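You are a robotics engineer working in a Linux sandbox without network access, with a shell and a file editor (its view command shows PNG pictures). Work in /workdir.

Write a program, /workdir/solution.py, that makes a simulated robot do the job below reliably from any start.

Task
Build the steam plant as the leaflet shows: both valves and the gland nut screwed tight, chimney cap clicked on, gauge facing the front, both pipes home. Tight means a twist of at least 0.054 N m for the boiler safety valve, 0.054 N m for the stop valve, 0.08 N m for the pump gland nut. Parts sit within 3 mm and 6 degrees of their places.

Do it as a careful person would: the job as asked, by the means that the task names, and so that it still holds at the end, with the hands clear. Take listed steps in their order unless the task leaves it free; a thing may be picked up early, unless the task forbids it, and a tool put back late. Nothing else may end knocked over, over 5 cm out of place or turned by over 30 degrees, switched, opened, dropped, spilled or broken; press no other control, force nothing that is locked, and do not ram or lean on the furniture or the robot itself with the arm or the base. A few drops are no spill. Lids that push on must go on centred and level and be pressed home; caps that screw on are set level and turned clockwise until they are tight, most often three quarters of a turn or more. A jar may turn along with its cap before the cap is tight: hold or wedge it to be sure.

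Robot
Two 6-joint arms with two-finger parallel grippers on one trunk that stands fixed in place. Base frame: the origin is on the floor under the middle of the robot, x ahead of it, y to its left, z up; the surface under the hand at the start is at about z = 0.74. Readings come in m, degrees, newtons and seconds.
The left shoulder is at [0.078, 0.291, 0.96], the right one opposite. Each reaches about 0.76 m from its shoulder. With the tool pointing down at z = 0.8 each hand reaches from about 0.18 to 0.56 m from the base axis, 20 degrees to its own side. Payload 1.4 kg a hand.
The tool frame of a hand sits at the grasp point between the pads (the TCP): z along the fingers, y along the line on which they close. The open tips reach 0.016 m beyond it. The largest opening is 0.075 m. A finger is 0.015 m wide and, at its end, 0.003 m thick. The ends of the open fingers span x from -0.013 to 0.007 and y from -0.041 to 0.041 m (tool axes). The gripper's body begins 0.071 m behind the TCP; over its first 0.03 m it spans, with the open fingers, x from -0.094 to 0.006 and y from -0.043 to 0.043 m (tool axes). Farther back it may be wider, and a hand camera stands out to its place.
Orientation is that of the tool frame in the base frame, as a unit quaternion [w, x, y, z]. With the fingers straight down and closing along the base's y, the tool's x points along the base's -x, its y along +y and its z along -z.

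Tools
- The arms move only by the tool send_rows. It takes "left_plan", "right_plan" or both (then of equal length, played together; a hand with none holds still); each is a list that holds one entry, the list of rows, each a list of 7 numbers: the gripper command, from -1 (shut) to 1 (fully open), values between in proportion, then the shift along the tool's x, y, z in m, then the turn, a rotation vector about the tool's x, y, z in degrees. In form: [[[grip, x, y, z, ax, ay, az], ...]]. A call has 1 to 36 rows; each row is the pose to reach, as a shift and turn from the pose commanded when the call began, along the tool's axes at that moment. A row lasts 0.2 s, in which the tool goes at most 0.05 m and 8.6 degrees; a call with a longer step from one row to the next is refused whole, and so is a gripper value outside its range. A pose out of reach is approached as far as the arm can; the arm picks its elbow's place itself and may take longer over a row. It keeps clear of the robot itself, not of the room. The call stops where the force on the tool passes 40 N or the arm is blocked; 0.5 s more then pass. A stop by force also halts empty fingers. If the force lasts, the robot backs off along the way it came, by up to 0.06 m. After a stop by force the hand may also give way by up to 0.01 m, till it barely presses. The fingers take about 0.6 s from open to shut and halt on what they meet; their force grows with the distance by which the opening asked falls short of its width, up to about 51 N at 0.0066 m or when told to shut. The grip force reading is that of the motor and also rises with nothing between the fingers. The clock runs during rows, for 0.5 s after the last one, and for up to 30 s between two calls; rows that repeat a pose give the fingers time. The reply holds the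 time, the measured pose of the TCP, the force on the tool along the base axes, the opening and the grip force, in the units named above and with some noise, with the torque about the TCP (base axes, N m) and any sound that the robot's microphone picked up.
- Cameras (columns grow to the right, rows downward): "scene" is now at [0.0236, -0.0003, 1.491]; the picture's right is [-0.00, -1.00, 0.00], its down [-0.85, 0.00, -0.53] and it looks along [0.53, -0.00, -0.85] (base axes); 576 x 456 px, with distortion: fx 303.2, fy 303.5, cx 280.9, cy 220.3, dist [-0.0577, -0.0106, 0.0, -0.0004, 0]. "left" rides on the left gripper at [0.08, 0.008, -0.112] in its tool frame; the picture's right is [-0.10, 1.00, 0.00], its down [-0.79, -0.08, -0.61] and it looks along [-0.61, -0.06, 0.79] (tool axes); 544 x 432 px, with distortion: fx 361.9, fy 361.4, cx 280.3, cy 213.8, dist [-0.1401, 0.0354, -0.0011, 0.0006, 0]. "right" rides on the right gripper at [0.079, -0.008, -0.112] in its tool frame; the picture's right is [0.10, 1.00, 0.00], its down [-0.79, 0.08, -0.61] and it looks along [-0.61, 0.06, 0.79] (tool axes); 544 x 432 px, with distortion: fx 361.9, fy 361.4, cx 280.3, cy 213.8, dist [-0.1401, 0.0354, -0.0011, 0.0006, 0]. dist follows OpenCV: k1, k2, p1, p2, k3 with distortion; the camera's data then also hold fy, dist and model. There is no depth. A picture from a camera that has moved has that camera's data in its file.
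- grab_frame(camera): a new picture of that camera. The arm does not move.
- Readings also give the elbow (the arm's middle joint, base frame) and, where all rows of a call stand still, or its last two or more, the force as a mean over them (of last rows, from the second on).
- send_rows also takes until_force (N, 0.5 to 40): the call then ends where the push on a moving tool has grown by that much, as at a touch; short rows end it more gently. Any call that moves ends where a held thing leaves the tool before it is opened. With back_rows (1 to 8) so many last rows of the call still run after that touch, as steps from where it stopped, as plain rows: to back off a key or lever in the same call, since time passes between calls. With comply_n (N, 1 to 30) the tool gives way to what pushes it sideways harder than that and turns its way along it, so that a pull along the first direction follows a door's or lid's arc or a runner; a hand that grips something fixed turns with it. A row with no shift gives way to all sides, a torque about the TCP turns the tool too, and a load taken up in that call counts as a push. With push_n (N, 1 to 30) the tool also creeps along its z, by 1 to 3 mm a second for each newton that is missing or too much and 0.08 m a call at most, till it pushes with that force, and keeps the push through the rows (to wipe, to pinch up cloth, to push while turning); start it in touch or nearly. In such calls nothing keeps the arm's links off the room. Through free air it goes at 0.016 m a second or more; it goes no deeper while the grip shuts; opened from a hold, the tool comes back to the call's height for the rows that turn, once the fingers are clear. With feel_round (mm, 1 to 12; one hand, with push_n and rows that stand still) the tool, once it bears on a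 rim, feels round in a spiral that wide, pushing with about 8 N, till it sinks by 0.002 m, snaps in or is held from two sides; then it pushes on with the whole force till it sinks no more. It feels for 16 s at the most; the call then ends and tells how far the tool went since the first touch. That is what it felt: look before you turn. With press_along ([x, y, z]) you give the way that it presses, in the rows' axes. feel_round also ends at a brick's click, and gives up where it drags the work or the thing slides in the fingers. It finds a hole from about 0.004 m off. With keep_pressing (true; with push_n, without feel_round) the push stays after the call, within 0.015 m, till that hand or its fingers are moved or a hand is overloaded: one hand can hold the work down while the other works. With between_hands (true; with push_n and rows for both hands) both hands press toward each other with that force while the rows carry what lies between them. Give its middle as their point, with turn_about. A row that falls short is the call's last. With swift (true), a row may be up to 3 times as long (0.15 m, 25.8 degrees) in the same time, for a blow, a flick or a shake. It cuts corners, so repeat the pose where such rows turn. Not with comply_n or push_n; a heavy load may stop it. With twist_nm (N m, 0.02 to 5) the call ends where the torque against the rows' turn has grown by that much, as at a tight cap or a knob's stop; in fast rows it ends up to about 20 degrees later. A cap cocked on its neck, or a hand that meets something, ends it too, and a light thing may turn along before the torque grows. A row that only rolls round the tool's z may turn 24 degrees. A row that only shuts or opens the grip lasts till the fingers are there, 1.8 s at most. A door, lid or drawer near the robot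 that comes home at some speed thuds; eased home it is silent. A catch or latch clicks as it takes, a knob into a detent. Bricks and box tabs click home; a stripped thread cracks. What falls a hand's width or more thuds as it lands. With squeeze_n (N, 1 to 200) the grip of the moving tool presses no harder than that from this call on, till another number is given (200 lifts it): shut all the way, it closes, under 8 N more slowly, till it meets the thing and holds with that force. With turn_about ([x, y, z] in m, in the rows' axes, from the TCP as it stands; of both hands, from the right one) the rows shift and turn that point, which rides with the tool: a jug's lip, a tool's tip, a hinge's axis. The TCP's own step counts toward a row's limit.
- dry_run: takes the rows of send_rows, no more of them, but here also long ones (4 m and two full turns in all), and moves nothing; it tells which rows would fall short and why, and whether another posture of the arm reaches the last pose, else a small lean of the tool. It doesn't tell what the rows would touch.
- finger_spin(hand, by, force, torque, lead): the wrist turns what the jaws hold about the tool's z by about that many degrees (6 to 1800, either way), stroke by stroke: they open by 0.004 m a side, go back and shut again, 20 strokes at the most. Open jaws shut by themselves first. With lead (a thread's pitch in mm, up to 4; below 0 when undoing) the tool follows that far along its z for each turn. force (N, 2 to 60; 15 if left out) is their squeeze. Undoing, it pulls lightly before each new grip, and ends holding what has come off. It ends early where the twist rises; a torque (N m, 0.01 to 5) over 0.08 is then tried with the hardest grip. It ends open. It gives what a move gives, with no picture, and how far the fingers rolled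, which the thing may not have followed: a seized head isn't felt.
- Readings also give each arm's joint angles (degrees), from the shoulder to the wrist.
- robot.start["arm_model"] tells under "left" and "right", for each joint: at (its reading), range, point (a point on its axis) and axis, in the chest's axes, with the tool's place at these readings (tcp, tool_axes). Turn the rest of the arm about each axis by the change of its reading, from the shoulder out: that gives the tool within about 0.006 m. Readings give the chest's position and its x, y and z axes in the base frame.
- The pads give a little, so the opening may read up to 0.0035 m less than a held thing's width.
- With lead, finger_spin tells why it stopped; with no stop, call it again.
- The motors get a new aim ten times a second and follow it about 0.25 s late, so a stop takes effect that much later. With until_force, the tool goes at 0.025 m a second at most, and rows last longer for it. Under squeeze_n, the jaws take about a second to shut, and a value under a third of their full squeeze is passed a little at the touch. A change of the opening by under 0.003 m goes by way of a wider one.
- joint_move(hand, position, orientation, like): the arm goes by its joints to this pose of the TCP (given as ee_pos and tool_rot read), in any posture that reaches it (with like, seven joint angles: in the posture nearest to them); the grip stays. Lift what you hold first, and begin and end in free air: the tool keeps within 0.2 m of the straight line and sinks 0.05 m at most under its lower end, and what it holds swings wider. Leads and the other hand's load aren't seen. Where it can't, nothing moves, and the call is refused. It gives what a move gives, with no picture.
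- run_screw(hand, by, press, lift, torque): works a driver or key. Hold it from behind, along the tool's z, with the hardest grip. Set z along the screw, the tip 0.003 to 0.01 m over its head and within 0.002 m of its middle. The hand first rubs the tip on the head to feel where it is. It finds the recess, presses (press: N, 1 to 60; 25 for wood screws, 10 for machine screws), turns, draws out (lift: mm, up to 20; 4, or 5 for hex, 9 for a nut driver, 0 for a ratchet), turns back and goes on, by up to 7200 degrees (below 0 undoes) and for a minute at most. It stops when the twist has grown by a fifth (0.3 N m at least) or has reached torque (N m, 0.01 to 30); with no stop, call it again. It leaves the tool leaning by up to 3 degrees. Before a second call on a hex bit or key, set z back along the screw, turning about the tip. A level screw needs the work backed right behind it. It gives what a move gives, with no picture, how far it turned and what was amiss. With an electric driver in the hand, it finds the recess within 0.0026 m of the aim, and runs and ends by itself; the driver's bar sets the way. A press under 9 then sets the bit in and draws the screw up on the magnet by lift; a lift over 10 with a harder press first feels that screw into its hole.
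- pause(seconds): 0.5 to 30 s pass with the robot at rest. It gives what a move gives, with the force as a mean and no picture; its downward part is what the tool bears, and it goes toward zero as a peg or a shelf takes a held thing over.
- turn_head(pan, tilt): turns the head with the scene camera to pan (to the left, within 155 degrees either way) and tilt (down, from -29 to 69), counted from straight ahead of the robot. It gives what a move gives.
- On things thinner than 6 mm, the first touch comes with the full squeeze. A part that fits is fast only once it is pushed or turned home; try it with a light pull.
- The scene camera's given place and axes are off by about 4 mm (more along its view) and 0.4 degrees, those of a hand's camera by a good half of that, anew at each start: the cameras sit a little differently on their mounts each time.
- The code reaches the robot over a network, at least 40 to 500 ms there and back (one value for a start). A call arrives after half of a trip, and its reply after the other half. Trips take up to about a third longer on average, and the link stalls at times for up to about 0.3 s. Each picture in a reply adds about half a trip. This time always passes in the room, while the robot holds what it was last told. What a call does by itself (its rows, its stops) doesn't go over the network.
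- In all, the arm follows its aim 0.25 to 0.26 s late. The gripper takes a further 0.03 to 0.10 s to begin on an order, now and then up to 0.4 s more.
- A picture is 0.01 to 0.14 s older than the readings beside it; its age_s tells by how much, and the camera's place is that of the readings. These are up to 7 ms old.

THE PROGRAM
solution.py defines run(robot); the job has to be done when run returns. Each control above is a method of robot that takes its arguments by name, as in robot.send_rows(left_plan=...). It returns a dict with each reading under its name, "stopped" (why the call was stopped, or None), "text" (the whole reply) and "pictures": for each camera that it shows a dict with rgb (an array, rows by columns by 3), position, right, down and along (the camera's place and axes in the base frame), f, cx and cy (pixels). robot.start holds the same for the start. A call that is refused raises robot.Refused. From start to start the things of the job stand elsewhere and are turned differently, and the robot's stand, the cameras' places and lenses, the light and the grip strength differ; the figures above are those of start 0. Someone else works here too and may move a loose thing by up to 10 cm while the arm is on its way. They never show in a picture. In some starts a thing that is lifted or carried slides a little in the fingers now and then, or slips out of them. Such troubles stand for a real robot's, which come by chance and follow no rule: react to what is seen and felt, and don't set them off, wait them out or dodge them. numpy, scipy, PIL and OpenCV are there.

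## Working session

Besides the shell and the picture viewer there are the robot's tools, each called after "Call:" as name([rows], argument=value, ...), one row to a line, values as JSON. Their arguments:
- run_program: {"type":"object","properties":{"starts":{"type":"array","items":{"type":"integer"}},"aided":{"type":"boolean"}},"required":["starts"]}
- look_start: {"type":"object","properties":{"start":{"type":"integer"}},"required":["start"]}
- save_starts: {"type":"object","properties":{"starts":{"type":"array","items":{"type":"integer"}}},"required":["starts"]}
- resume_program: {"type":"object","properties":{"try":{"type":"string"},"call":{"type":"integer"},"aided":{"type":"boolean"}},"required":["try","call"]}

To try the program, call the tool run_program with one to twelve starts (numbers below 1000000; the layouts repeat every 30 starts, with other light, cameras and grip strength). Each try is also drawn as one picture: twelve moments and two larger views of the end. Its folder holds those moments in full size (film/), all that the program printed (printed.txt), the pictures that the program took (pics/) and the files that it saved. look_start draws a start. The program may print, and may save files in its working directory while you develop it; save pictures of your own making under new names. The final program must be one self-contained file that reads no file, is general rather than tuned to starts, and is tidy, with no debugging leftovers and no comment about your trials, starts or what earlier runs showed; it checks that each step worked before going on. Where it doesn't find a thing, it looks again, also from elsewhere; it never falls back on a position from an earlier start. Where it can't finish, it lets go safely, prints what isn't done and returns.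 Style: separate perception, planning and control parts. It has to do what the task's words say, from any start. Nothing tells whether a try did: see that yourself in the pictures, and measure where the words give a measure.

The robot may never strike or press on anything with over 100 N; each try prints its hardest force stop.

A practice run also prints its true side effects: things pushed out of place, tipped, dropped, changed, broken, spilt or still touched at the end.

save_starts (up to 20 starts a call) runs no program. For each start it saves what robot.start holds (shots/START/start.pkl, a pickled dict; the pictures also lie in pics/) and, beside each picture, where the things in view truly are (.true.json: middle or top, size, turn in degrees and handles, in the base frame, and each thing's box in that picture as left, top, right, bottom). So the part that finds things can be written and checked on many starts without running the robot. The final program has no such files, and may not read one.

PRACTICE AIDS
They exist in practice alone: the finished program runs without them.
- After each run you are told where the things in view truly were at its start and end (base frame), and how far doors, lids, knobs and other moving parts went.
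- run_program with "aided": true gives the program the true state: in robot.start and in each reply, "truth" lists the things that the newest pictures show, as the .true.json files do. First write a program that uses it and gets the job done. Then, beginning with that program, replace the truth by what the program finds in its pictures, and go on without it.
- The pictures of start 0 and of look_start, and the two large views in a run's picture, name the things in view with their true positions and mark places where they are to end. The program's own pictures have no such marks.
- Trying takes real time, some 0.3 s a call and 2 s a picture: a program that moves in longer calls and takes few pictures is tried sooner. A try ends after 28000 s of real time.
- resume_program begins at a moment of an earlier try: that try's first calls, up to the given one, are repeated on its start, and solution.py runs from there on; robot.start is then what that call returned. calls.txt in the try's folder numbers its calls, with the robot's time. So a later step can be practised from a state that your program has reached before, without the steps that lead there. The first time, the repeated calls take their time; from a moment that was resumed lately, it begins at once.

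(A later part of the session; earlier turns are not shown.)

```bash
cd /workdir; cat src/00_geometry.py src/10_shape.py src/12_parts.py
```

```text
"""Builds the model steam plant with two arms.

Perception fits solid models of the parts to the edges in the pictures.
Planning searches grasps, regrasps and clear paths with a model of the arms.
Control servos a held part onto its seat, watched by both hand cameras.
"""
import itertools
from dataclasses import dataclass, field

import cv2
import numpy as np
from scipy.spatial import ConvexHull, cKDTree
from scipy.spatial.transform import Rotation

cv2.setNumThreads(1)

# =============================================================================
# Geometry
# =============================================================================

MM = 1e-3
DEG = np.pi / 180
X_AXIS, Y_AXIS, UP = np.eye(3)


def unit(v):
    v = np.asarray(v, float)
    return v / np.maximum(np.linalg.norm(v, axis=-1, keepdims=True), 1e-12)


def cross(a, b):
    a, b = np.asarray(a), np.asarray(b)
    return np.stack([a[..., 1] * b[..., 2] - a[..., 2] * b[..., 1],
                     a[..., 2] * b[..., 0] - a[..., 0] * b[..., 2],
                     a[..., 0] * b[..., 1] - a[..., 1] * b[..., 0]], -1)


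def dot(a, b):
    return np.einsum("...i,...i->...", a, b)


def rotation(vector):
    return cv2.Rodrigues(np.asarray(vector, float))[0]


def rotation_vector(matrix):
    return Rotation.from_matrix(matrix).as_rotvec()


def pose(rot=None, at=(0, 0, 0)):
    out = np.eye(4)
    if rot is not None:
        out[:3, :3] = rot
    out[:3, 3] = at
    return out


def shift(x=0.0, y=0.0, z=0.0):
    return pose(at=(x, y, z))


def turn(axis, angle, about=(0, 0, 0)):
    rot = rotation(np.asarray(axis, float) * angle)
    return pose(rot, about - rot @ np.asarray(about, float))


def inverse(frame):
    rot = frame[:3, :3].T
    return pose(rot, -rot @ frame[:3, 3])


def carry(frame, points):
    return np.asarray(points) @ frame[:3, :3].T + frame[:3, 3]


def twist_to_pose(twist):
    return pose(rotation(twist[3:]), twist[:3])


def twist_between(a, b):
    """The shift and turn that lead from pose a to pose b, in a's axes."""
    step = inverse(a) @ b
    return np.r_[step[:3, 3], rotation_vector(step[:3, :3])]


def blend(a, b, share):
    return a @ twist_to_pose(twist_between(a, b) * share)


def angle_between(a, b):
    return np.arccos(np.clip(dot(unit(a), unit(b)), -1, 1))


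def align(a, b):
    """The least rotation that takes direction a to direction b."""
    axis = cross(a, b)
    if np.linalg.norm(axis) < 1e-9:
        axis = basis(a)[:, 0]
    return rotation(unit(axis) * angle_between(a, b))


def basis(z):
    z = unit(z)
    x = X_AXIS if abs(z[0]) < 0.9 else Y_AXIS
    x = unit(x - z * (x @ z))
    return np.stack([x, cross(z, x), z], 1)


def heading(vector):
    return np.arctan2(vector[1], vector[0])


def wrap(angle):
    return (angle + np.pi) % (2 * np.pi) - np.pi


def tool_rotation(yaw, pitch, roll=0.0):
    """Fingers down, then leant by pitch toward the heading yaw, then rolled."""
    return (rotation(UP * yaw) @ rotation(-Y_AXIS * pitch) @ np.diag([-1.0, 1.0, -1.0])
            @ rotation(UP * roll))


# =============================================================================
# Solid models
# =============================================================================

EDGE_STEP = 1.2 * MM
SKIN_STEP = 2.5 * MM
CREASE_WEIGHT = 0.5


def midpoints(length, step, most=60):
    count = int(np.clip(round(length / step), 1, most))
    return (np.arange(count) + 0.5) / count


class Shape:
    """A solid of turned and convex pieces, given in mm, sampled for seeing and touching."""

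    def __init__(self, edge_step=EDGE_STEP, skin_step=SKIN_STEP):
        self.edge_step, self.skin_step = edge_step, skin_step
        self.blocks = []
        self._cones, self._edges, self._limbs, self._skin = [], [], [], []

    def turned(self, material, profile, at=(0, 0, 0), axis=UP, crease=CREASE_WEIGHT):
        """A body of revolution; the (radius, height) profile runs counter-clockwise."""
        profile, origin, axes = np.array(profile, float) * MM, np.array(at) * MM, basis(axis)
        runs = np.diff(profile, axis=0)
        normals = unit(np.stack([runs[:, 1], -runs[:, 0]], 1))

        def ring(radius, step):
            angle = 2 * np.pi * midpoints(max(2 * np.pi * radius, 8 * step), step, 90)
            return np.outer(np.cos(angle), axes[:, 0]) + np.outer(np.sin(angle), axes[:, 1])

        for (r0, z0), (r1, z1), (nr, nz) in zip(profile, profile[1:], normals):
            if abs(z1 - z0) < 1e-5:
                z1 = z0 + 1e-5
            self._cones.append(np.r_[origin + axes[:, 2] * z0, axes[:, 2], z1 - z0, r0, r1])
            length = np.hypot(r1 - r0, z1 - z0)
            for share in midpoints(length, self.skin_step):
                r, z = r0 + (r1 - r0) * share, z0 + (z1 - z0) * share
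                out = ring(r, self.skin_step)
                self._add_skin(origin + out * r + axes[:, 2] * z, out * nr + axes[:, 2] * nz,
                               material)
            if nr > 0.3:
                for share in midpoints(length, self.edge_step):
                    r, z = r0 + (r1 - r0) * share, z0 + (z1 - z0) * share
                    self._limbs.append(np.r_[origin + axes[:, 2] * z, axes[:, 2], r, nr, nz])
        for i, (r, z) in enumerate(profile):
            if r > 0:
                before, after = normals[max(i - 1, 0)], normals[min(i, len(normals) - 1)]
                sharp = before @ after < 0.65 or i in (0, len(profile) - 1)
                out = ring(r, self.edge_step)
                self._add_edge(origin + out * r + axes[:, 2] * z, cross(axes[:, 2], out),
                               out * before[0] + axes[:, 2] * before[1],
                               out * after[0] + axes[:, 2] * after[1], crease * sharp)
        return self

    def rod(self, material, radius, low, high, **place):
        return self.turned(material, [(0, low), (radius, low), (radius, high), (0, high)], **place)

    def tube(self, material, radius, bore, low, high, floor=None, **place):
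        """A rod bored from the top, down to its floor or right through."""
        wall = [(radius, low), (radius, high), (bore, high)]
        if floor is None:
            return self.turned(material, [(bore, low)] + wall + [(bore, low)], **place)
        return self.turned(material, [(0, low)] + wall + [(bore, floor), (0, floor)], **place)

    def bent(self, material, radius, path):
        for a, b in zip(path, path[1:]):
            run = np.subtract(b, a)
            self.turned(material, [(radius, 0), (radius, np.linalg.norm(run))], at=a,
                        axis=unit(run), crease=0)
        return self

    def convex(self, material, corners, crease=CREASE_WEIGHT):
        corners = np.array(corners, float) * MM
        hull = ConvexHull(corners)
        self.blocks.append((np.unique(hull.equations.round(6), axis=0), corners))
        for i, (face, others) in enumerate(zip(hull.simplices, hull.neighbors)):
            normal = hull.equations[i, :3]
            a, b, c = corners[face]
            u, v = np.meshgrid(midpoints(np.linalg.norm(b - a), self.skin_step, 120),
                               midpoints(np.linalg.norm(c - a), self.skin_step, 120))
            keep = u + v <= 1
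            inside = a + np.outer(u[keep], b - a) + np.outer(v[keep], c - a)
            self._add_skin(np.vstack([inside, a, b, c]), normal, material)
            for k, j in enumerate(others):
                other = hull.equations[j, :3]
                if j > i and normal @ other < 0.9999:
                    p, q = corners[np.sort(np.delete(face, k))]
                    share = midpoints(np.linalg.norm(q - p), self.edge_step, 120)
                    self._add_edge(p + np.outer(share, q - p), unit(q - p), normal, other,
                                   crease * (normal @ other < 0.3))
        return self

    def box(self, material, x, y, z, **look):
        return self.convex(material, list(itertools.product(x, y, z)), **look)

    def mark(self, radius, at, axis=UP, weight=CREASE_WEIGHT):
        """A circle drawn on the surface, such as the rim of a small hole."""
        axes = basis(axis)
        angle = 2 * np.pi * midpoints(2 * np.pi * radius * MM, self.edge_step * 0.8)
        out = np.outer(np.cos(angle), axes[:, 0]) + np.outer(np.sin(angle), axes[:, 1])
        self._add_edge((at + out * radius) * MM, cross(axes[:, 2], out), axes[:, 2], axes[:, 2],
                       weight)
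        return self

    def _add_edge(self, points, tangent, before, after, crease):
        columns = [np.broadcast_to(v, points.shape) for v in (points, tangent, before, after)]
        self._edges.append(np.c_[np.hstack(columns), np.full(len(points), crease)])

    def _add_skin(self, points, normal, material):
        self._skin.append(np.c_[points, np.broadcast_to(normal, points.shape),
                                np.full(len(points), material)])

    def done(self):
        self.cones = np.array(self._cones).reshape(-1, 9)
        self.limbs = np.array(self._limbs).reshape(-1, 9)
        self.edges = np.vstack(self._edges)
        skin = np.vstack(self._skin)
        self.skin, self.skin_normal, self.material = skin[:, :3], skin[:, 3:6], skin[:, 6].astype(int)
        every = np.vstack([self.skin, self.edges[:, :3]])
        self.hull = every[ConvexHull(every).vertices]
        self.low, self.high = every.min(0), every.max(0)
        self.middle = (self.low + self.high) / 2
        self.radius = np.linalg.norm(every - self.middle, axis=1).max()
        return self

    def outline(self, eye):
        """Edges that face an eye: points, tangents, outward normals, weights, silhouette flags."""
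        points, tangent = self.edges[:, :3], self.edges[:, 3:6]
        before, after = self.edges[:, 6:9], self.edges[:, 9:12]
        sight = eye - points
        front_a, front_b = dot(before, sight) > 0, dot(after, sight) > 0
        rim = front_a ^ front_b
        weight = np.where(rim, 1.0, self.edges[:, 12] * front_a)
        groups = [(points, tangent, unit(before + after), weight, rim)]
        if len(self.limbs):
            centre, axis = self.limbs[:, :3], self.limbs[:, 3:6]
            radius, nr, nz = self.limbs[:, 6:].T
            height = dot(eye - centre, axis)
            flat = eye - centre - axis * height[:, None]
            cosine = (nr * radius - nz * height) / (nr * np.linalg.norm(flat, axis=1) + 1e-9)
            sine = np.sqrt(np.maximum(1 - cosine ** 2, 0))
            flat = unit(flat)
            for side in (1, -1):
                out = flat * cosine[:, None] + cross(axis, flat) * (side * sine)[:, None]
                groups.append((centre + out * radius[:, None],
                               axis * nr[:, None] - out * nz[:, None],
                               out * nr[:, None] + axis * nz[:, None],
                               1.0 * (sine > 0.05), np.ones(len(sine), bool)))
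        return [np.concatenate(column) for column in zip(*groups)]

    def hides(self, points, eye):
        """Which of the points the solid hides from an eye (all in its own frame)."""
        hidden = np.zeros(len(points), bool)
        ray = points - eye
        reach = np.clip(ray @ (self.middle - eye) / dot(ray, ray), 0, 1)
        near = np.linalg.norm(eye + ray * reach[:, None] - self.middle, axis=1) < self.radius
        if not near.any():
            return hidden
        ray = ray[near]
        hit = np.zeros(len(ray), bool)
        for planes, _ in self.blocks:
            rate = ray @ planes[:, :3].T
            when = -(planes[:, :3] @ eye + planes[:, 3]) / np.where(abs(rate) < 1e-12, 1e-12, rate)
            enter = np.where(rate < 0, when, 0).max(1)
            hit |= enter < np.where(rate >= 0, when, 1).min(1).clip(max=1)
        if len(self.cones):
            offset, axis = eye - self.cones[:, :3], self.cones[:, 3:6]
            length, r0, r1 = self.cones[:, 6:].T
            slope, z0, rise = (r1 - r0) / length, dot(offset, axis), ray @ axis.T
            r = r0 + slope * z0
            a = dot(ray, ray)[:, None] - rise ** 2 * (1 + slope ** 2)
            b = ray @ offset.T - rise * (z0 + r * slope)
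            square = b * b - a * (dot(offset, offset) - z0 ** 2 - r ** 2)
            root = np.sqrt(np.maximum(square, 0))
            for sign in (1, -1):
                when = (sign * root - b) / np.where(abs(a) < 1e-15, 1e-15, a)
                share = (z0 + rise * when) / length
                hit |= ((square > 0) & (when > 0) & (when < 1) & (share >= 0) & (share <= 1)).any(1)
        hidden[near] = hit
        return hidden


# Each part's frame: z up from its lowest face, x to the plant's right, y to its back.

(BRASS, COPPER, BRONZE, LAGGING, BLACK, STEEL, MESH, WHITE, RED, ENAMEL, WOOD, MAT,
 TABLE) = range(13)


def add_lugs(shape, material, hole, reach, low, high, half_width, bore):
    for side in (1, -1):
        shape.box(material, (-half_width, half_width), (side * (reach - 17), side * reach),
                  (low, high))
        if bore:
            shape.mark(bore, (0, side * hole, high), weight=1.0)


def add_pin(shape, x, y, z, radius, height, taper):
    shape.turned(STEEL, [(radius, 0), (radius, height - taper), (radius / 2, height), (0, height)],
                 at=(x, y, z), crease=0)


def board_shape(half_x=360.1, half_y=149.7, top=9):
    return Shape(6 * MM, 15 * MM).box(MAT, (-half_x, half_x), (-half_y, half_y), (0, top)).done()


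def bedplate_shape(half_x=137.6, half_y=51.3, top=7.2, boiler_x=-95.2, pump_x=11.1, tank_x=98.3,
                   boiler_pin=36.1, pump_pin=19, tank_pin=32.1, pin=2.3, pin_height=7.7, taper=2.8,
                   label_left=-70.1, label_right=0.1, label_front=-47.3, label_back=-40.2):
    shape = Shape(3 * MM, 5 * MM).box(ENAMEL, (-half_x, half_x), (-half_y, half_y), (0, top))
    shape.edge_step = 1.5 * MM
    shape.box(BRASS, (label_left, label_right), (label_front, label_back), (top, top + 0.2))
    shape.edge_step, shape.skin_step = 0.8 * MM, SKIN_STEP
    add_pin(shape, boiler_x, 0, top, pin, pin_height, taper)
    for x, y in (boiler_x, boiler_pin), (pump_x, pump_pin), (tank_x, tank_pin):
        add_pin(shape, x, y, top, pin, pin_height, taper)
        add_pin(shape, x, -y, top, pin, pin_height, taper)
    return shape.done()


def leaflet_shape(half_width=210, back=130, top=274):
    side = [(0, 0), (back, top), (back, 0)]
    corners = [(x, y, z) for x in (-half_width, half_width) for y, z in side]
    return Shape(6 * MM, 3.5 * MM).convex(WHITE, corners, crease=0).done()


def holder_shape(radius=9.1, bore=4.1, top=11.3):
    return Shape().tube(WOOD, radius, bore, 0, top, floor=3).done()


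def cup_shape(radius=11.9, bore=6.1, top=25.7):
    return holder_shape(radius, bore, top)


def burner_shape(radius=16.9, face=14.8, top=17.2):
    shape = Shape().turned(BRASS, [(0, 0), (radius, 0), (radius, top), (face, top)])
    return shape.turned(WHITE, [(face, top), (0, top)], crease=0).done()


def firebox_shape(radius=28.2, bore=24.9, top=44.8, hole=36, reach=42.6, lug=4.8, half_width=6.8,
                  pin=2.4, pin_height=7.2):
    shape = Shape().tube(BLACK, radius, bore, 0, top, crease=0.3)
    add_lugs(shape, BLACK, hole, reach, 0, lug, half_width, 0)
    add_lugs(shape, BLACK, hole, reach, top - lug, top, half_width, 0)
    for side in (1, -1):
        add_pin(shape, 0, side * hole, top, pin, pin_height, 2)
    return shape.done()


def boiler_shape(radius=28.1, foot=5.3, band_a=20.5, band_b=62.6, band=4.4, rim=82, shoulder=86.8, crown=87.6,
                 hole=35.9, reach=42.7, lug=4.3, half_width=7.1, spigot=6, spigot_top=99.8,
                 bush_x=-19.4, bush=7.3, bush_top=96.4, stud_x=19.6, stud=2.9, stud_top=97.4, boss=6.9,
                 boss_top=90.8, cup=6.6, cup_bore=4.9, pipe_x=37.9, pipe_low=0.1, pipe_top=16.1,
                 gauge_y=-36.8, gauge_low=59.8, gauge_top=77.1):
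    shape = Shape().turned(COPPER, [(0, 0), (radius, 0), (radius, foot)], crease=0.3)
    heights = [foot, band_a, band_a + band, band_b, band_b + band, rim]
    for i, (low, high) in enumerate(zip(heights, heights[1:])):
        shape.turned(BRASS if i % 2 else LAGGING, [(radius, low), (radius, high)], crease=i % 2)
    shape.turned(COPPER, [(radius, rim), (radius, shoulder), (spigot, crown),
                          (spigot, spigot_top - 1.5), (spigot - 1.5, spigot_top), (0, spigot_top)])
    add_lugs(shape, COPPER, hole, reach, 0, lug, half_width, 2.6)
    shape.tube(BRONZE, bush, 4.5, shoulder, bush_top, floor=crown, at=(bush_x, 0, 0))
    shape.rod(BRONZE, boss, shoulder, boss_top, at=(stud_x, 0, 0))
    shape.rod(BRASS, stud, boss_top, stud_top, at=(stud_x, 0, 0))
    shape.tube(BRASS, cup, cup_bore, pipe_low, pipe_top, floor=pipe_low + 6, at=(pipe_x, 0, 0))
    shape.tube(BRASS, cup, cup_bore, gauge_low, gauge_top, floor=gauge_low + 6, at=(0, gauge_y, 0))
    return shape.done()


def safety_valve_shape(thread=3.5, seat=6.3, nut=7.8, nut_top=10.9, body=7.8, body_top=27.3, cap=5.4,
                       top=30.7):
    shape = Shape().turned(BRASS, [(0, 0), (thread - 0.6, 0), (thread, 0.6), (thread, seat),
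                                   (nut, seat), (nut, nut_top), (body - 1.5, nut_top + 0.1),
                                   (body, nut_top + 2), (body, body_top), (cap, body_top + 1)],
                           crease=0.3)
    return shape.turned(STEEL, [(cap, body_top + 1), (cap, top - 1), (0, top)]).done()


def stop_valve_shape(body=6.6, body_top=14.6, stem=3.5, wheel=7.8, wheel_low=20.6, top=29.9):
    shape = Shape().turned(BRASS, [(0, 0), (body, 0), (body, body_top), (stem, body_top + 0.5)])
    shape.turned(COPPER, [(stem, body_top + 0.5), (stem, wheel_low)], crease=0)
    return shape.turned(RED, [(0, wheel_low), (wheel - 1, wheel_low), (wheel, wheel_low + 1),
                              (wheel, top - 1), (wheel - 1, top), (0, top)]).done()


def add_union(shape, x, tip, seat, nut, nut_top):
    shape.turned(BRASS, [(0, 0), (tip - 1.2, 0), (tip, 2), (tip, seat), (nut, seat), (nut, nut_top),
                         (0, nut_top)], at=(x, 0, 0), crease=0.3)


def gauge_shape(tip=4, seat=10.7, nut=5.8, nut_top=18.2, stem=2.3, centre=39.4, case=14.8, bezel=15.9,
                dial=13.8, front=7, back=6.5):
    shape = Shape()
    add_union(shape, 0, tip, seat, nut, nut_top)
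    shape.turned(COPPER, [(stem, nut_top), (stem, centre - case)], crease=0)
    place = dict(at=(0, 0, centre), axis=-Y_AXIS)
    shape.turned(BRASS, [(0, -back), (case, -back), (case, front - 3), (bezel, front - 2),
                         (bezel, front), (dial, front)], **place)
    return shape.turned(WHITE, [(dial, front), (0, front)], crease=0.5, **place).done()


def chimney_shape(radius=9.1, shoulder=66.4, spigot=7.3, top=74.5):
    return Shape().turned(BLACK, [(6.4, 12), (6.4, 0), (radius, 0), (radius, shoulder),
                                  (spigot, shoulder), (spigot, top - 1.5), (spigot - 1.5, top),
                                  (0, top)], crease=0.2).done()


def cap_shape(skirt=10.5, flare=9.5, brim=13.9, brim_low=11, brim_high=11.7, crown=11.6, bore=7.7, top=15.9):
    return Shape().turned(COPPER, [(bore, 0), (skirt, 0), (skirt, flare), (brim, brim_low),
                                   (brim, brim_high), (crown, top), (bore, top), (bore, 0)]).done()


def pump_shape(half_x=26.4, half_y=11.4, base=13.3, hole=19.1, reach=25.8, lug=4.5, half_width=6.9, barrel=9.4,
               barrel_top=65.8, neck=7.8, neck_bore=5.8, top=72.4, column=6.7, column_x=20,
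               column_top=61.4, column_bore=4.7):
    shape = Shape().box(BRONZE, (-half_x, half_x), (-half_y, half_y), (0, base))
    add_lugs(shape, BRONZE, hole, reach, 0, lug, half_width, 2.6)
    shape.rod(BRONZE, barrel, base, barrel_top)
    shape.tube(BRASS, neck, neck_bore, barrel_top, top, floor=barrel_top + 1)
    for side in (1, -1):
        shape.tube(BRONZE, column, column_bore, base, column_top, floor=column_top - 10,
                   at=(side * column_x, 0, 0))
    return shape.done()


def tank_shape(radius=24.8, bore=22.6, top=57.7, hole=32.1, reach=38.7, lug=4.9, half_width=6.8, column=6.7,
               column_x=-32.9, column_low=0, column_top=61.6, column_bore=4.5, pin=3, pin_top=10):
    shape = Shape().tube(COPPER, radius, bore, 0, top, floor=3)
    add_lugs(shape, COPPER, hole, reach, 0, lug, half_width, 2.6)
    shape.rod(BRASS, pin, 3, pin_top)
    return shape.tube(BRASS, column, column_bore, column_low, column_top, floor=column_top - 10,
                      at=(column_x, 0, 0)).done()


def strainer_shape(radius=9, foot=6.1, head=33.9, shoulder=39.8, knob=3, neck=41.8, top=44.5):
    shape = Shape().turned(STEEL, [(5, 6), (5, 0), (radius, 0), (radius, foot)], crease=0.2)
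    shape.turned(MESH, [(radius, foot), (radius, head)], crease=0)
    return shape.turned(STEEL, [(radius, head), (radius, shoulder), (knob, neck), (knob, top),
                                (0, top)], crease=0.2).done()


def nut_shape(radius=11.7, bore=6.4, top=15.8):
    return Shape().tube(BRASS, radius, bore, 0, top).done()


def lid_shape(plug=21.5, seat=7.3, radius=25.2, rim=8.5, knob=6.9, neck=15.6, top=26.6):
    return Shape().turned(BRASS, [(0, 0), (plug, 0), (plug, seat), (radius, seat), (radius, rim),
                                  (knob, neck), (knob, top - 1.5), (knob - 1.5, top),
                                  (0, top)]).done()


def ram_shape(rod=4.8, neck=67, waist=6.9, knob=11.1, knob_low=70.3, knob_high=81, brow=7.6, brow_z=84.3,
              top=86.7):
    shape = Shape().turned(STEEL, [(0, 0), (rod, 0), (rod, neck)])
    return shape.turned(BLACK, [(0, neck), (waist, neck), (knob, knob_low), (knob, knob_high),
                                (brow, brow_z), (0, top)], crease=0).done()


def pipe_shape(half_span, top, tip=2.8, seat=9, nut=5.2, nut_top=17, radius=3, bend=11):
    shape = Shape()
    arc = [(half_span - bend + bend * np.cos(a), 0, top - radius - bend + bend * np.sin(a))
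           for a in np.linspace(0, np.pi / 2, 5)]
    leg = [(half_span, 0, nut_top)] + arc
    shape.bent(COPPER, radius, leg + [(-x, y, z) for x, y, z in leg[::-1]])
    for side in (1, -1):
        add_union(shape, side * half_span, tip, seat, nut, nut_top)
    return shape.done()


def wide_pipe_shape(half_span=24.1, top=59.7, bend=11.8, radius=2.9, nut=5.9, nut_top=17.3):
    return pipe_shape(half_span, top, bend=bend, radius=radius, nut=nut, nut_top=nut_top)


def narrow_pipe_shape(half_span=17, top=47.6, bend=11.8, radius=2.9, nut=5.8, nut_top=17.3):
    return pipe_shape(half_span, top, bend=bend, radius=radius, nut=nut, nut_top=nut_top)
```

```bash
cd /workdir; cat src/14_hand_shape.py src/16_kinds.py src/20_fit.py
```

```text
# The gripper in its tool frame; a finger's y counts outward from its pad.

def finger_shape(side, tip=16.2, tip_back=-7, tip_front=5.3, tip_inner=0.7, tip_thick=3.6, waist=-13.3,
                 waist_back=-29.3, waist_inner=0.9, waist_thick=7.2, heel=-54.5, heel_back=-61.3,
                 heel_inner=2.3, heel_thick=24.2, front=7.2, root=-66):
    def section(z, x, y):
        return [(a, side * b, z) for a in x for b in y]

    joint = section(waist, (waist_back, front), (waist_inner, waist_thick))
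    shape = Shape(1.2 * MM, 4 * MM)
    shape.convex(BLACK, joint + section(tip, (tip_back, tip_front), (tip_inner, tip_thick)), crease=0)
    shape.convex(BLACK, joint + [corner for z in (heel, root) for corner in section(
        z, (heel_back, front), (heel_inner, heel_thick))], crease=0).done()
    height = shape.edges[:, 2] / MM
    shape.edges = shape.edges[(abs(height - waist) > 0.01) & (height > heel + 10)]
    return shape


def slider_shape(side):
    across = (-88, 7) if side > 0 else (-94, 1)
    return Shape(5 * MM, 6 * MM).box(BLACK, across, (-37 * side, 24 * side), (-73, -64)).done()


def palm_shape():
    shape = Shape(5 * MM, 6 * MM).box(BLACK, (-94, 7), (-43, 43), (-101, -71))
    shape.convex(BLACK, [(-44 + 36 * np.cos(a), 36 * np.sin(a), z) for z in (-101, -200)
                         for a in np.arange(8) * np.pi / 4])
    return shape.done()


def camera_shape():
    return Shape(5 * MM, 6 * MM).box(BLACK, (-15, 15), (-15, 15), (-28, 2)).done()

# =============================================================================
# The plant: its parts, where they sit and where they may be gripped
# =============================================================================

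ROUND = 0


@dataclass
class Grip:
    """A section that the jaws may close on, across its axis (mm, degrees).

    depth is how far past the TCP its middle lies between the fingers. A spin of 0 closes
    along the part's y, one of 90 along its x; without spins, any will do."""
    at: tuple
    width: float
    depth: float
    spins: tuple = None
    axis: tuple = (0, 0, 1)
    cost: float = 0.0


@dataclass
class Kind:
    """A part: it sits on its base at seat, and is engaged over the last entry mm of its way down."""
    name: str
    shape: Shape
    symmetry: int
    base: str
    seat: tuple
    entry: float
    grips: list
    stands: bool = True
    torque: float = 0.0

    @property
    def seat_pose(self):
        return pose(at=np.array(self.seat) * MM)

    @property
    def twins(self):
        """The turns about its own axis that leave the part looking the same."""
        count = self.symmetry or 1
        return [turn(UP, 2 * np.pi * i / count) for i in range(count)]


ACROSS_X, ACROSS_Y = (90, 270), (0, 180)


def pipe_grips(half_span, top):
    return [Grip((0, 0, top - 2.9), 5.8, 6, axis=(1, 0, 0)),
            Grip((0, 0, top - 20), 2 * half_span + 5.8, 6, ACROSS_X, cost=0.5)]


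KINDS = {kind.name: kind for kind in [
    Kind("burner", burner_shape(), ROUND, "bedplate", (-95.2, 0, 7.2), 7.7,
         [Grip((0, 0, 12.5), 33.8, 10)]),
    Kind("firebox", firebox_shape(), 2, "bedplate", (-95.2, 0, 7.2), 7.7,
         [Grip((0, 0, 30), 56.4, 3)]),
    Kind("boiler", boiler_shape(), 1, "firebox", (0, 0, 44.8), 7.2,
         [Grip((0, 0, 68), 56.2, 2), Grip((0, 0, 46), 56.2, 2)]),
    Kind("safety valve", safety_valve_shape(), ROUND, "boiler", (-19.4, 0, 90.1), 6.3,
         [Grip((0, 0, 23), 15.6, 9)], stands=False, torque=0.054),
    Kind("stop valve", stop_valve_shape(), ROUND, "boiler", (19.6, 0, 90.8), 6.6,
         [Grip((0, 0, 25.5), 15.6, 9)], torque=0.054),
    Kind("gauge", gauge_shape(), 1, "boiler", (0, -36.8, 66.4), 10.7,
         [Grip((0, 0, 39.4), 31, 7, ACROSS_X), Grip((0, 0, 42), 13.5, 7, ACROSS_Y)], stands=False),
    Kind("chimney", chimney_shape(), ROUND, "boiler", (0, 0, 87.6), 12.2,
         [Grip((0, 0, 56), 18.2, 6)]),
    Kind("cap", cap_shape(), ROUND, "chimney", (0, 0, 66.4), 8.1,
         [Grip((0, 0, 12), 27.8, 10)]),
    Kind("tank", tank_shape(), 1, "bedplate", (98.3, 0, 7.2), 7.7,
         [Grip((0, 0, 42), 49.6, 3), Grip((-7.4, 0, 42), 64.4, 3, ACROSS_X, cost=0.5)]),
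    Kind("pump", pump_shape(), 2, "bedplate", (11.1, 0, 7.2), 7.7,
         [Grip((0, 0, 48), 53.4, 3, ACROSS_X), Grip((0, 0, 54), 18.8, 5, ACROSS_Y)]),
    Kind("strainer", strainer_shape(), ROUND, "tank", (0, 0, 3), 7,
         [Grip((0, 0, 37), 18, 11), Grip((0, 0, 26), 18, 6)]),
    Kind("gland nut", nut_shape(), ROUND, "pump", (0, 0, 65.8), 6.6,
         [Grip((0, 0, 12), 23.4, 10)], torque=0.08),
    Kind("lid", lid_shape(), ROUND, "tank", (0, 0, 50.4), 7.3,
         [Grip((0, 0, 25), 13.8, 11)]),
    Kind("ram", ram_shape(), ROUND, "pump", (0, 0, 14.6), 67,
         [Grip((0, 0, 76), 22.2, 8), Grip((0, 0, 56), 9.6, 10, cost=1.0)], stands=False),
    Kind("wide pipe", wide_pipe_shape(), 2, "bedplate", (-33.1, 0, 59.4), 9,
         pipe_grips(24.1, 59.7), stands=False),
    Kind("narrow pipe", narrow_pipe_shape(), 2, "bedplate", (48.25, 0, 59.7), 9,
         pipe_grips(17, 47.6), stands=False),
]}


def resting_poses(kind):
    """The ways the part may rest on a level floor at the origin, upright first."""
    shape = kind.shape
    centre = shape.skin.mean(0)
    hull = ConvexHull(shape.hull - centre)
    normals, heights = hull.equations[:, :3], -hull.equations[:, 3]
    around = np.arange(8) * np.pi / 4
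    nudges = unit(np.c_[0.15 * np.cos(around), 0.15 * np.sin(around), np.ones(8)])
    downs = [-UP]
    for down in normals[np.argsort(heights)]:
        if kind.symmetry == ROUND:
            down = np.array([np.hypot(*down[:2]), 0, down[2]])
        if max(carry(twin, down) @ other for other in downs for twin in kind.twins) < 0.93:
            lifts = (hull.points @ basis(down) @ np.vstack([UP, nudges]).T).max(0)
            if lifts[1:].min() > lifts[0] - 0.06 * MM:
                downs.append(down)
    poses = []
    for down in downs:
        rot = align(down, -UP)
        poses.append(pose(rot, np.r_[-(rot @ shape.middle)[:2], -(shape.hull @ rot[2]).min()]))
    return poses


def turned_poses(kind, rest, step):
    """A resting pose at all headings that differ."""
    order = 1 if abs(rest[2, 2]) < 0.99 else kind.symmetry
    headings = np.arange(0, 2 * np.pi / order - 1e-6, step) if order else [0]
    return [turn(UP, angle) @ rest for angle in headings]

# =============================================================================
# Perception: fitting poses to picture edges
# =============================================================================

def information(position, angle):
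    """Inverse covariance of a pose from standard deviations, single or by axis."""
    spread = np.r_[np.broadcast_to(position, 3), np.broadcast_to(angle, 3)]
    return np.diag(spread ** -2.0)


class Frame:
    """A pose relative to a parent frame. With a prior it is free to move in a fit."""

    def __init__(self, local, parent=None):
        self.local, self.parent = np.array(local), parent
        self.prior = self.info = None

    @property
    def world(self):
        return self.local if self.parent is None else self.parent.world @ self.local

    def chain(self):
        return [self] + (self.parent.chain() if self.parent else [])

    def loosen(self, info, prior=None):
        self.prior, self.info = (self.local.copy() if prior is None else prior), info
        return self


class Body(Frame):
    def __init__(self, name, shape, local, parent=None):
        super().__init__(local, parent)
        self.name, self.shape = name, shape

    @property
    def middle(self):
        return carry(self.world, self.shape.middle)


class View(Frame):
    """A picture with the pose of its camera (x right, y down, z along the view)."""

    def __init__(self, picture, local, parent=None):
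        super().__init__(local, parent)
        self.image = cv2.GaussianBlur(np.uint8(picture["rgb"]), (0, 0), 0.6)
        self.size = np.array(self.image.shape[1::-1])
        self.focal = np.array([picture["f"], picture.get("fy", picture["f"])])
        self.centre = np.array([picture["cx"], picture["cy"]])
        self.lens = np.array(picture.get("dist", np.zeros(5)), float)
        self.grain = abs(np.diff(np.float32(self.image[::3]), axis=1)).clip(max=4).mean() + 0.3
        self.screens = []
        self.learn = lambda before, correction, after: None
        self.forget()

    def forget(self):
        """Drops the maps derived from the picture, which take much memory."""
        self._edge_maps = {}

    def pixels(self, points):
        """Picture positions of points given in the camera's frame."""
        flat = points[..., :2] / np.maximum(points[..., 2:], 1e-3)
        x, y = flat[..., 0], flat[..., 1]
        k1, k2, p1, p2, _ = self.lens
        r2 = np.minimum(x * x + y * y, 2.0)
        gain = 1 + r2 * (k1 + k2 * r2)
        bent = np.stack([x * gain + 2 * p1 * x * y + p2 * (r2 + 2 * x * x),
                         y * gain + 2 * p2 * x * y + p1 * (r2 + 2 * y * y)], -1)
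        return bent * self.focal + self.centre

    def project(self, points):
        return self.pixels(carry(inverse(self.world), points))

    def rays(self, pixels):
        matrix = np.array([[self.focal[0], 0, self.centre[0]], [0, self.focal[1], self.centre[1]],
                           [0, 0, 1]])
        flat = cv2.undistortPoints(np.float64(pixels).reshape(-1, 1, 2), matrix, self.lens)[:, 0]
        return unit(np.c_[flat, np.ones(len(flat))]) @ self.world[:3, :3].T

    def on_level(self, pixels, height):
        eye, rays = self.world[:3, 3], self.rays(pixels)
        return eye + rays * ((height - eye[2]) / np.minimum(rays[:, 2], -1e-3))[:, None]

    def contains(self, pixels, margin=3):
        return ((pixels > margin) & (pixels < self.size - 1 - margin)).all(-1)

    def may_show(self, body):
        middle = carry(inverse(self.world), body.middle)
        near = body.shape.radius / np.linalg.norm(middle)
        return near > 0.5 or middle[2] > 0 and self.contains(self.pixels(middle), -near * self.focal[0])

    def sample(self, pixels):
        grid = np.float32(pixels).reshape(-1, pixels.shape[-2], 2)
        values = cv2.remap(self.image, grid, None, cv2.INTER_LINEAR, borderMode=cv2.BORDER_REPLICATE)
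        return np.float32(values).reshape(pixels.shape[:-1] + (3,))

    def edge_maps(self, blur):
        """For each of a few directions, how near a picture edge across that direction lies."""
        if blur not in self._edge_maps:
            colour = self.image @ COLOUR_AXES
            dx, dy = (cv2.Sobel(colour, cv2.CV_32F, *d) / 8 for d in ((1, 0), (0, 1)))
            xx, yy, xy = dot(dx, dx), dot(dy, dy), dot(dx, dy)
            angle, size = 0.5 * np.arctan2(2 * xy, xx - yy), np.sqrt(xx + yy)
            ratio = size / (2.0 * self.grain + 0.035 * colour[..., 0])
            crest = (size / (cv2.dilate(size, np.ones((3, 3))) + 1e-6)) ** 4
            strength = crest * ratio ** 3 / (1 + ratio ** 3)
            maps = []
            for direction in np.arange(DIRECTIONS) * np.pi / DIRECTIONS:
                layer = np.float32(strength * np.cos(angle - direction) ** 10)
                near = np.minimum(cv2.GaussianBlur(layer, (0, 0), blur) * 1.6 * blur, 1)
                maps.append(near - 0.6 * cv2.blur(near, (int(8 * blur) + 1,) * 2))
            self._edge_maps[blur] = np.pad(np.float32(maps), [(0, 0)] + [(MAP_MARGIN,) * 2] * 2)
        return self._edge_maps[blur]

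    def sees(self, points, bodies):
        """Which world points are in the picture and hidden by none of the bodies."""
        local = carry(inverse(self.world), points)
        seen = (local[:, 2] > 0.03) & self.contains(self.pixels(local))
        for body in list(bodies) + self.screens:
            if not seen.any():
                break
            to_body = inverse(body.world)
            index = np.flatnonzero(seen)
            seen[index] = ~body.shape.hides(carry(to_body, points[index]),
                                            carry(to_body, self.world[:3, 3]))
        return seen


COLOUR_AXES = np.float32([[0.33, 0.34, 0.33], [0.9, -0.9, 0], [0.4, 0.4, -0.8]]).T
PROFILE_STEP = 0.5
DIRECTIONS = 8
MAP_MARGIN = 80


class Outline:
    """The visible edges of one body in one view, and their matches in the picture."""

    def __init__(self, view, body, others=(), spacing=2.0):
        self.view, self.body = view, body
        world = body.world
        eye = carry(inverse(world), view.world[:3, 3])
        points, tangent, normal, weight, rim = body.shape.outline(eye)
        index = np.flatnonzero(weight > 0)
        cell = np.c_[view.project(carry(world, points[index])) // spacing,
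                     np.linalg.norm(points[index] - eye, axis=1) // (4 * MM)].astype(np.int64)
        order = np.argsort(-weight[index], kind="stable")
        keys = (cell @ [1 << 40, 1 << 20, 1])[order]
        index = index[order[np.unique(keys, return_index=True)[1]]]
        probes = points[index] + 0.25 * MM * normal[index] + MM * unit(eye - points[index])
        self.index = index[view.sees(carry(world, probes), {body, *others})]
        self.points, self.tangent = points[self.index], tangent[self.index]
        self.normal, self.weight, self.rim = normal[self.index], weight[self.index], rim[self.index]

    def __len__(self):
        return len(self.points)

    def place(self):
        """Projects the edges: their pixels and the directions across them, outward."""
        to_camera = inverse(self.view.world) @ self.body.world
        self.camera_points = carry(to_camera, self.points)
        self.pixels = self.view.pixels(self.camera_points)
        along, out = (self.view.pixels(self.camera_points + 1e-4 * v @ to_camera[:3, :3].T)
                      - self.pixels for v in (self.tangent, self.normal))
        self.along = unit(along)
        self.across = self.along[:, ::-1] * [1, -1]
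        self.across *= np.where(dot(self.across, out) < 0, -1, 1)[:, None]

    def search(self, reach):
        """Finds the edges in the picture within reach of each model edge, with their strength."""
        self.place()
        steps = np.arange(-reach - 2, reach + 2.01, PROFILE_STEP)
        line = self.pixels[:, None] + self.across[:, None] * steps[:, None]
        colour = sum(self.view.sample(line + side * self.along[:, None]) for side in (-1, 0, 1)) / 3
        colour = colour @ COLOUR_AXES
        change = np.linalg.norm(colour[:, 3:] - colour[:, :-3], axis=2) / 1.5
        light = (colour[:, 3:, 0] + colour[:, :-3, 0]) / 2
        left, mid, right = change[:, :-2], change[:, 1:-1], change[:, 2:]
        peak = (mid > left) & (mid >= right)
        centre = (steps[3:] + steps[:-3])[1:-1] / 2
        self.offsets = centre + PROFILE_STEP * 0.5 * (left - right) / np.minimum(
            left - 2 * mid + right, -1e-6) * peak
        ratio = mid / (2.0 * self.view.grain + 0.035 * light[:, 1:-1])
        self.strength = peak * ratio ** 3 / (1 + ratio ** 3) * (1 + 0.25 * np.log1p(ratio))
        self.anchor, self.direction = self.pixels, self.across

    def match(self, spread):
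        """Soft assignment: the miss of each edge in pixels, and how much it counts."""
        self.place()
        miss = self.offsets - dot(self.pixels - self.anchor, self.direction)[:, None]
        chance = self.strength * np.exp(-0.5 * (miss / spread) ** 2)
        total = chance.sum(1) + 1e-9
        mean = (chance * miss).sum(1) / total
        scatter = np.maximum((chance * miss ** 2).sum(1) / total - mean ** 2, 0)
        return mean, self.weight * total / (total + 0.2) / (1 + 2 * scatter / spread ** 2)

    def gradient(self):
        """How each edge's pixel offset changes as its point moves in the world."""
        point = self.camera_points
        flat = point[:, :2] / point[:, 2:]
        r2 = dot(flat, flat)[:, None]
        k1, k2 = self.view.lens[:2]
        across = self.direction * self.view.focal
        across = (across * (1 + r2 * (k1 + k2 * r2))
                  + 2 * (k1 + 2 * k2 * r2) * flat * dot(flat, across)[:, None])
        return (np.c_[across, -dot(across, flat)] / point[:, 2:]) @ self.view.world[:3, :3].T

    def slide(self, reach, blur):
        """Summed edge evidence for every shift of the whole outline by up to reach pixels."""
        self.place()
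        maps, side = self.view.edge_maps(blur), 2 * reach + 1
        bins = np.round(np.arctan2(self.across[:, 1], self.across[:, 0]) / np.pi * DIRECTIONS)
        corners = np.round(self.pixels.clip(0, self.view.size - 1)).astype(int) + MAP_MARGIN - reach
        score = np.zeros((side, side), np.float32)
        for (u, v), layer, weight in zip(corners, bins.astype(int) % DIRECTIONS, self.weight):
            score += maps[layer, v:v + side, u:u + side] * np.float32(weight)
        return score

    def support(self, spread=0.9):
        """The share of the edges that the picture bears out."""
        if len(self) < 5:
            return 0.0
        self.search(2)
        found = np.minimum(self.strength, 1) * np.exp(-0.5 * (self.offsets / spread) ** 2)
        return float(np.average(found.max(1), weights=self.weight ** 2))


EDGE_NOISE = 1.2


def normal_equations(outlines, free, spread):
    count = 6 * len(free)
    matrix, vector = np.zeros((count, count)), np.zeros(count)
    for outline in outlines:
        miss, weight = outline.match(spread)
        gradient, world = outline.gradient(), carry(outline.body.world, outline.points)
        jacobian = np.zeros((len(miss), count))
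        moved, watching = outline.body.chain(), outline.view.chain()
        for i, frame in enumerate(free):
            sign = (frame in moved) - (frame in watching)
            if sign:
                place = frame.world
                local = gradient @ place[:3, :3]
                jacobian[:, 6 * i:6 * i + 6] = sign * np.c_[
                    local, cross(carry(inverse(place), world), local)]
        weighted = jacobian.T * (weight / (EDGE_NOISE ** 2 + spread ** 2))
        matrix += weighted @ jacobian
        vector += weighted @ miss
    for i, frame in enumerate(free):
        block = slice(6 * i, 6 * i + 6)
        matrix[block, block] += frame.info
        vector[block] -= frame.info @ twist_between(frame.prior, frame.local)
    return matrix, vector


def fit(pairs, free, others=(), spreads=(4, 2, 1, 0.7), rounds=4):
    """Moves the free frames till the bodies' edges meet the pictures' edges.

    Returns the outlines by (view, body) and each free frame's covariance."""
    matrix, outlines = np.eye(6 * len(free)), {}
    for stage, spread in enumerate(spreads):
        if stage in (0, len(spreads) - 2):
            outlines = {pair: Outline(*pair, others) for pair in pairs}
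        seen = [outline for outline in outlines.values() if len(outline) > 4]
        for outline in seen:
            outline.search(np.ceil(2.5 * spread + 1))
        for _ in range(rounds):
            matrix, vector = normal_equations(seen, free, spread)
            step = np.linalg.solve(matrix, vector).reshape(-1, 6)
            for frame, twist in zip(free, step):
                frame.local = frame.local @ twist_to_pose(1.3 * twist)
    covariance = np.linalg.inv(matrix)
    return outlines, [covariance[6 * i:6 * i + 6, 6 * i:6 * i + 6] for i in range(len(free))]


def best_shift(score):
    row, column = np.unravel_index(score.argmax(), score.shape)
    return np.array([column, row]) - len(score) // 2
```

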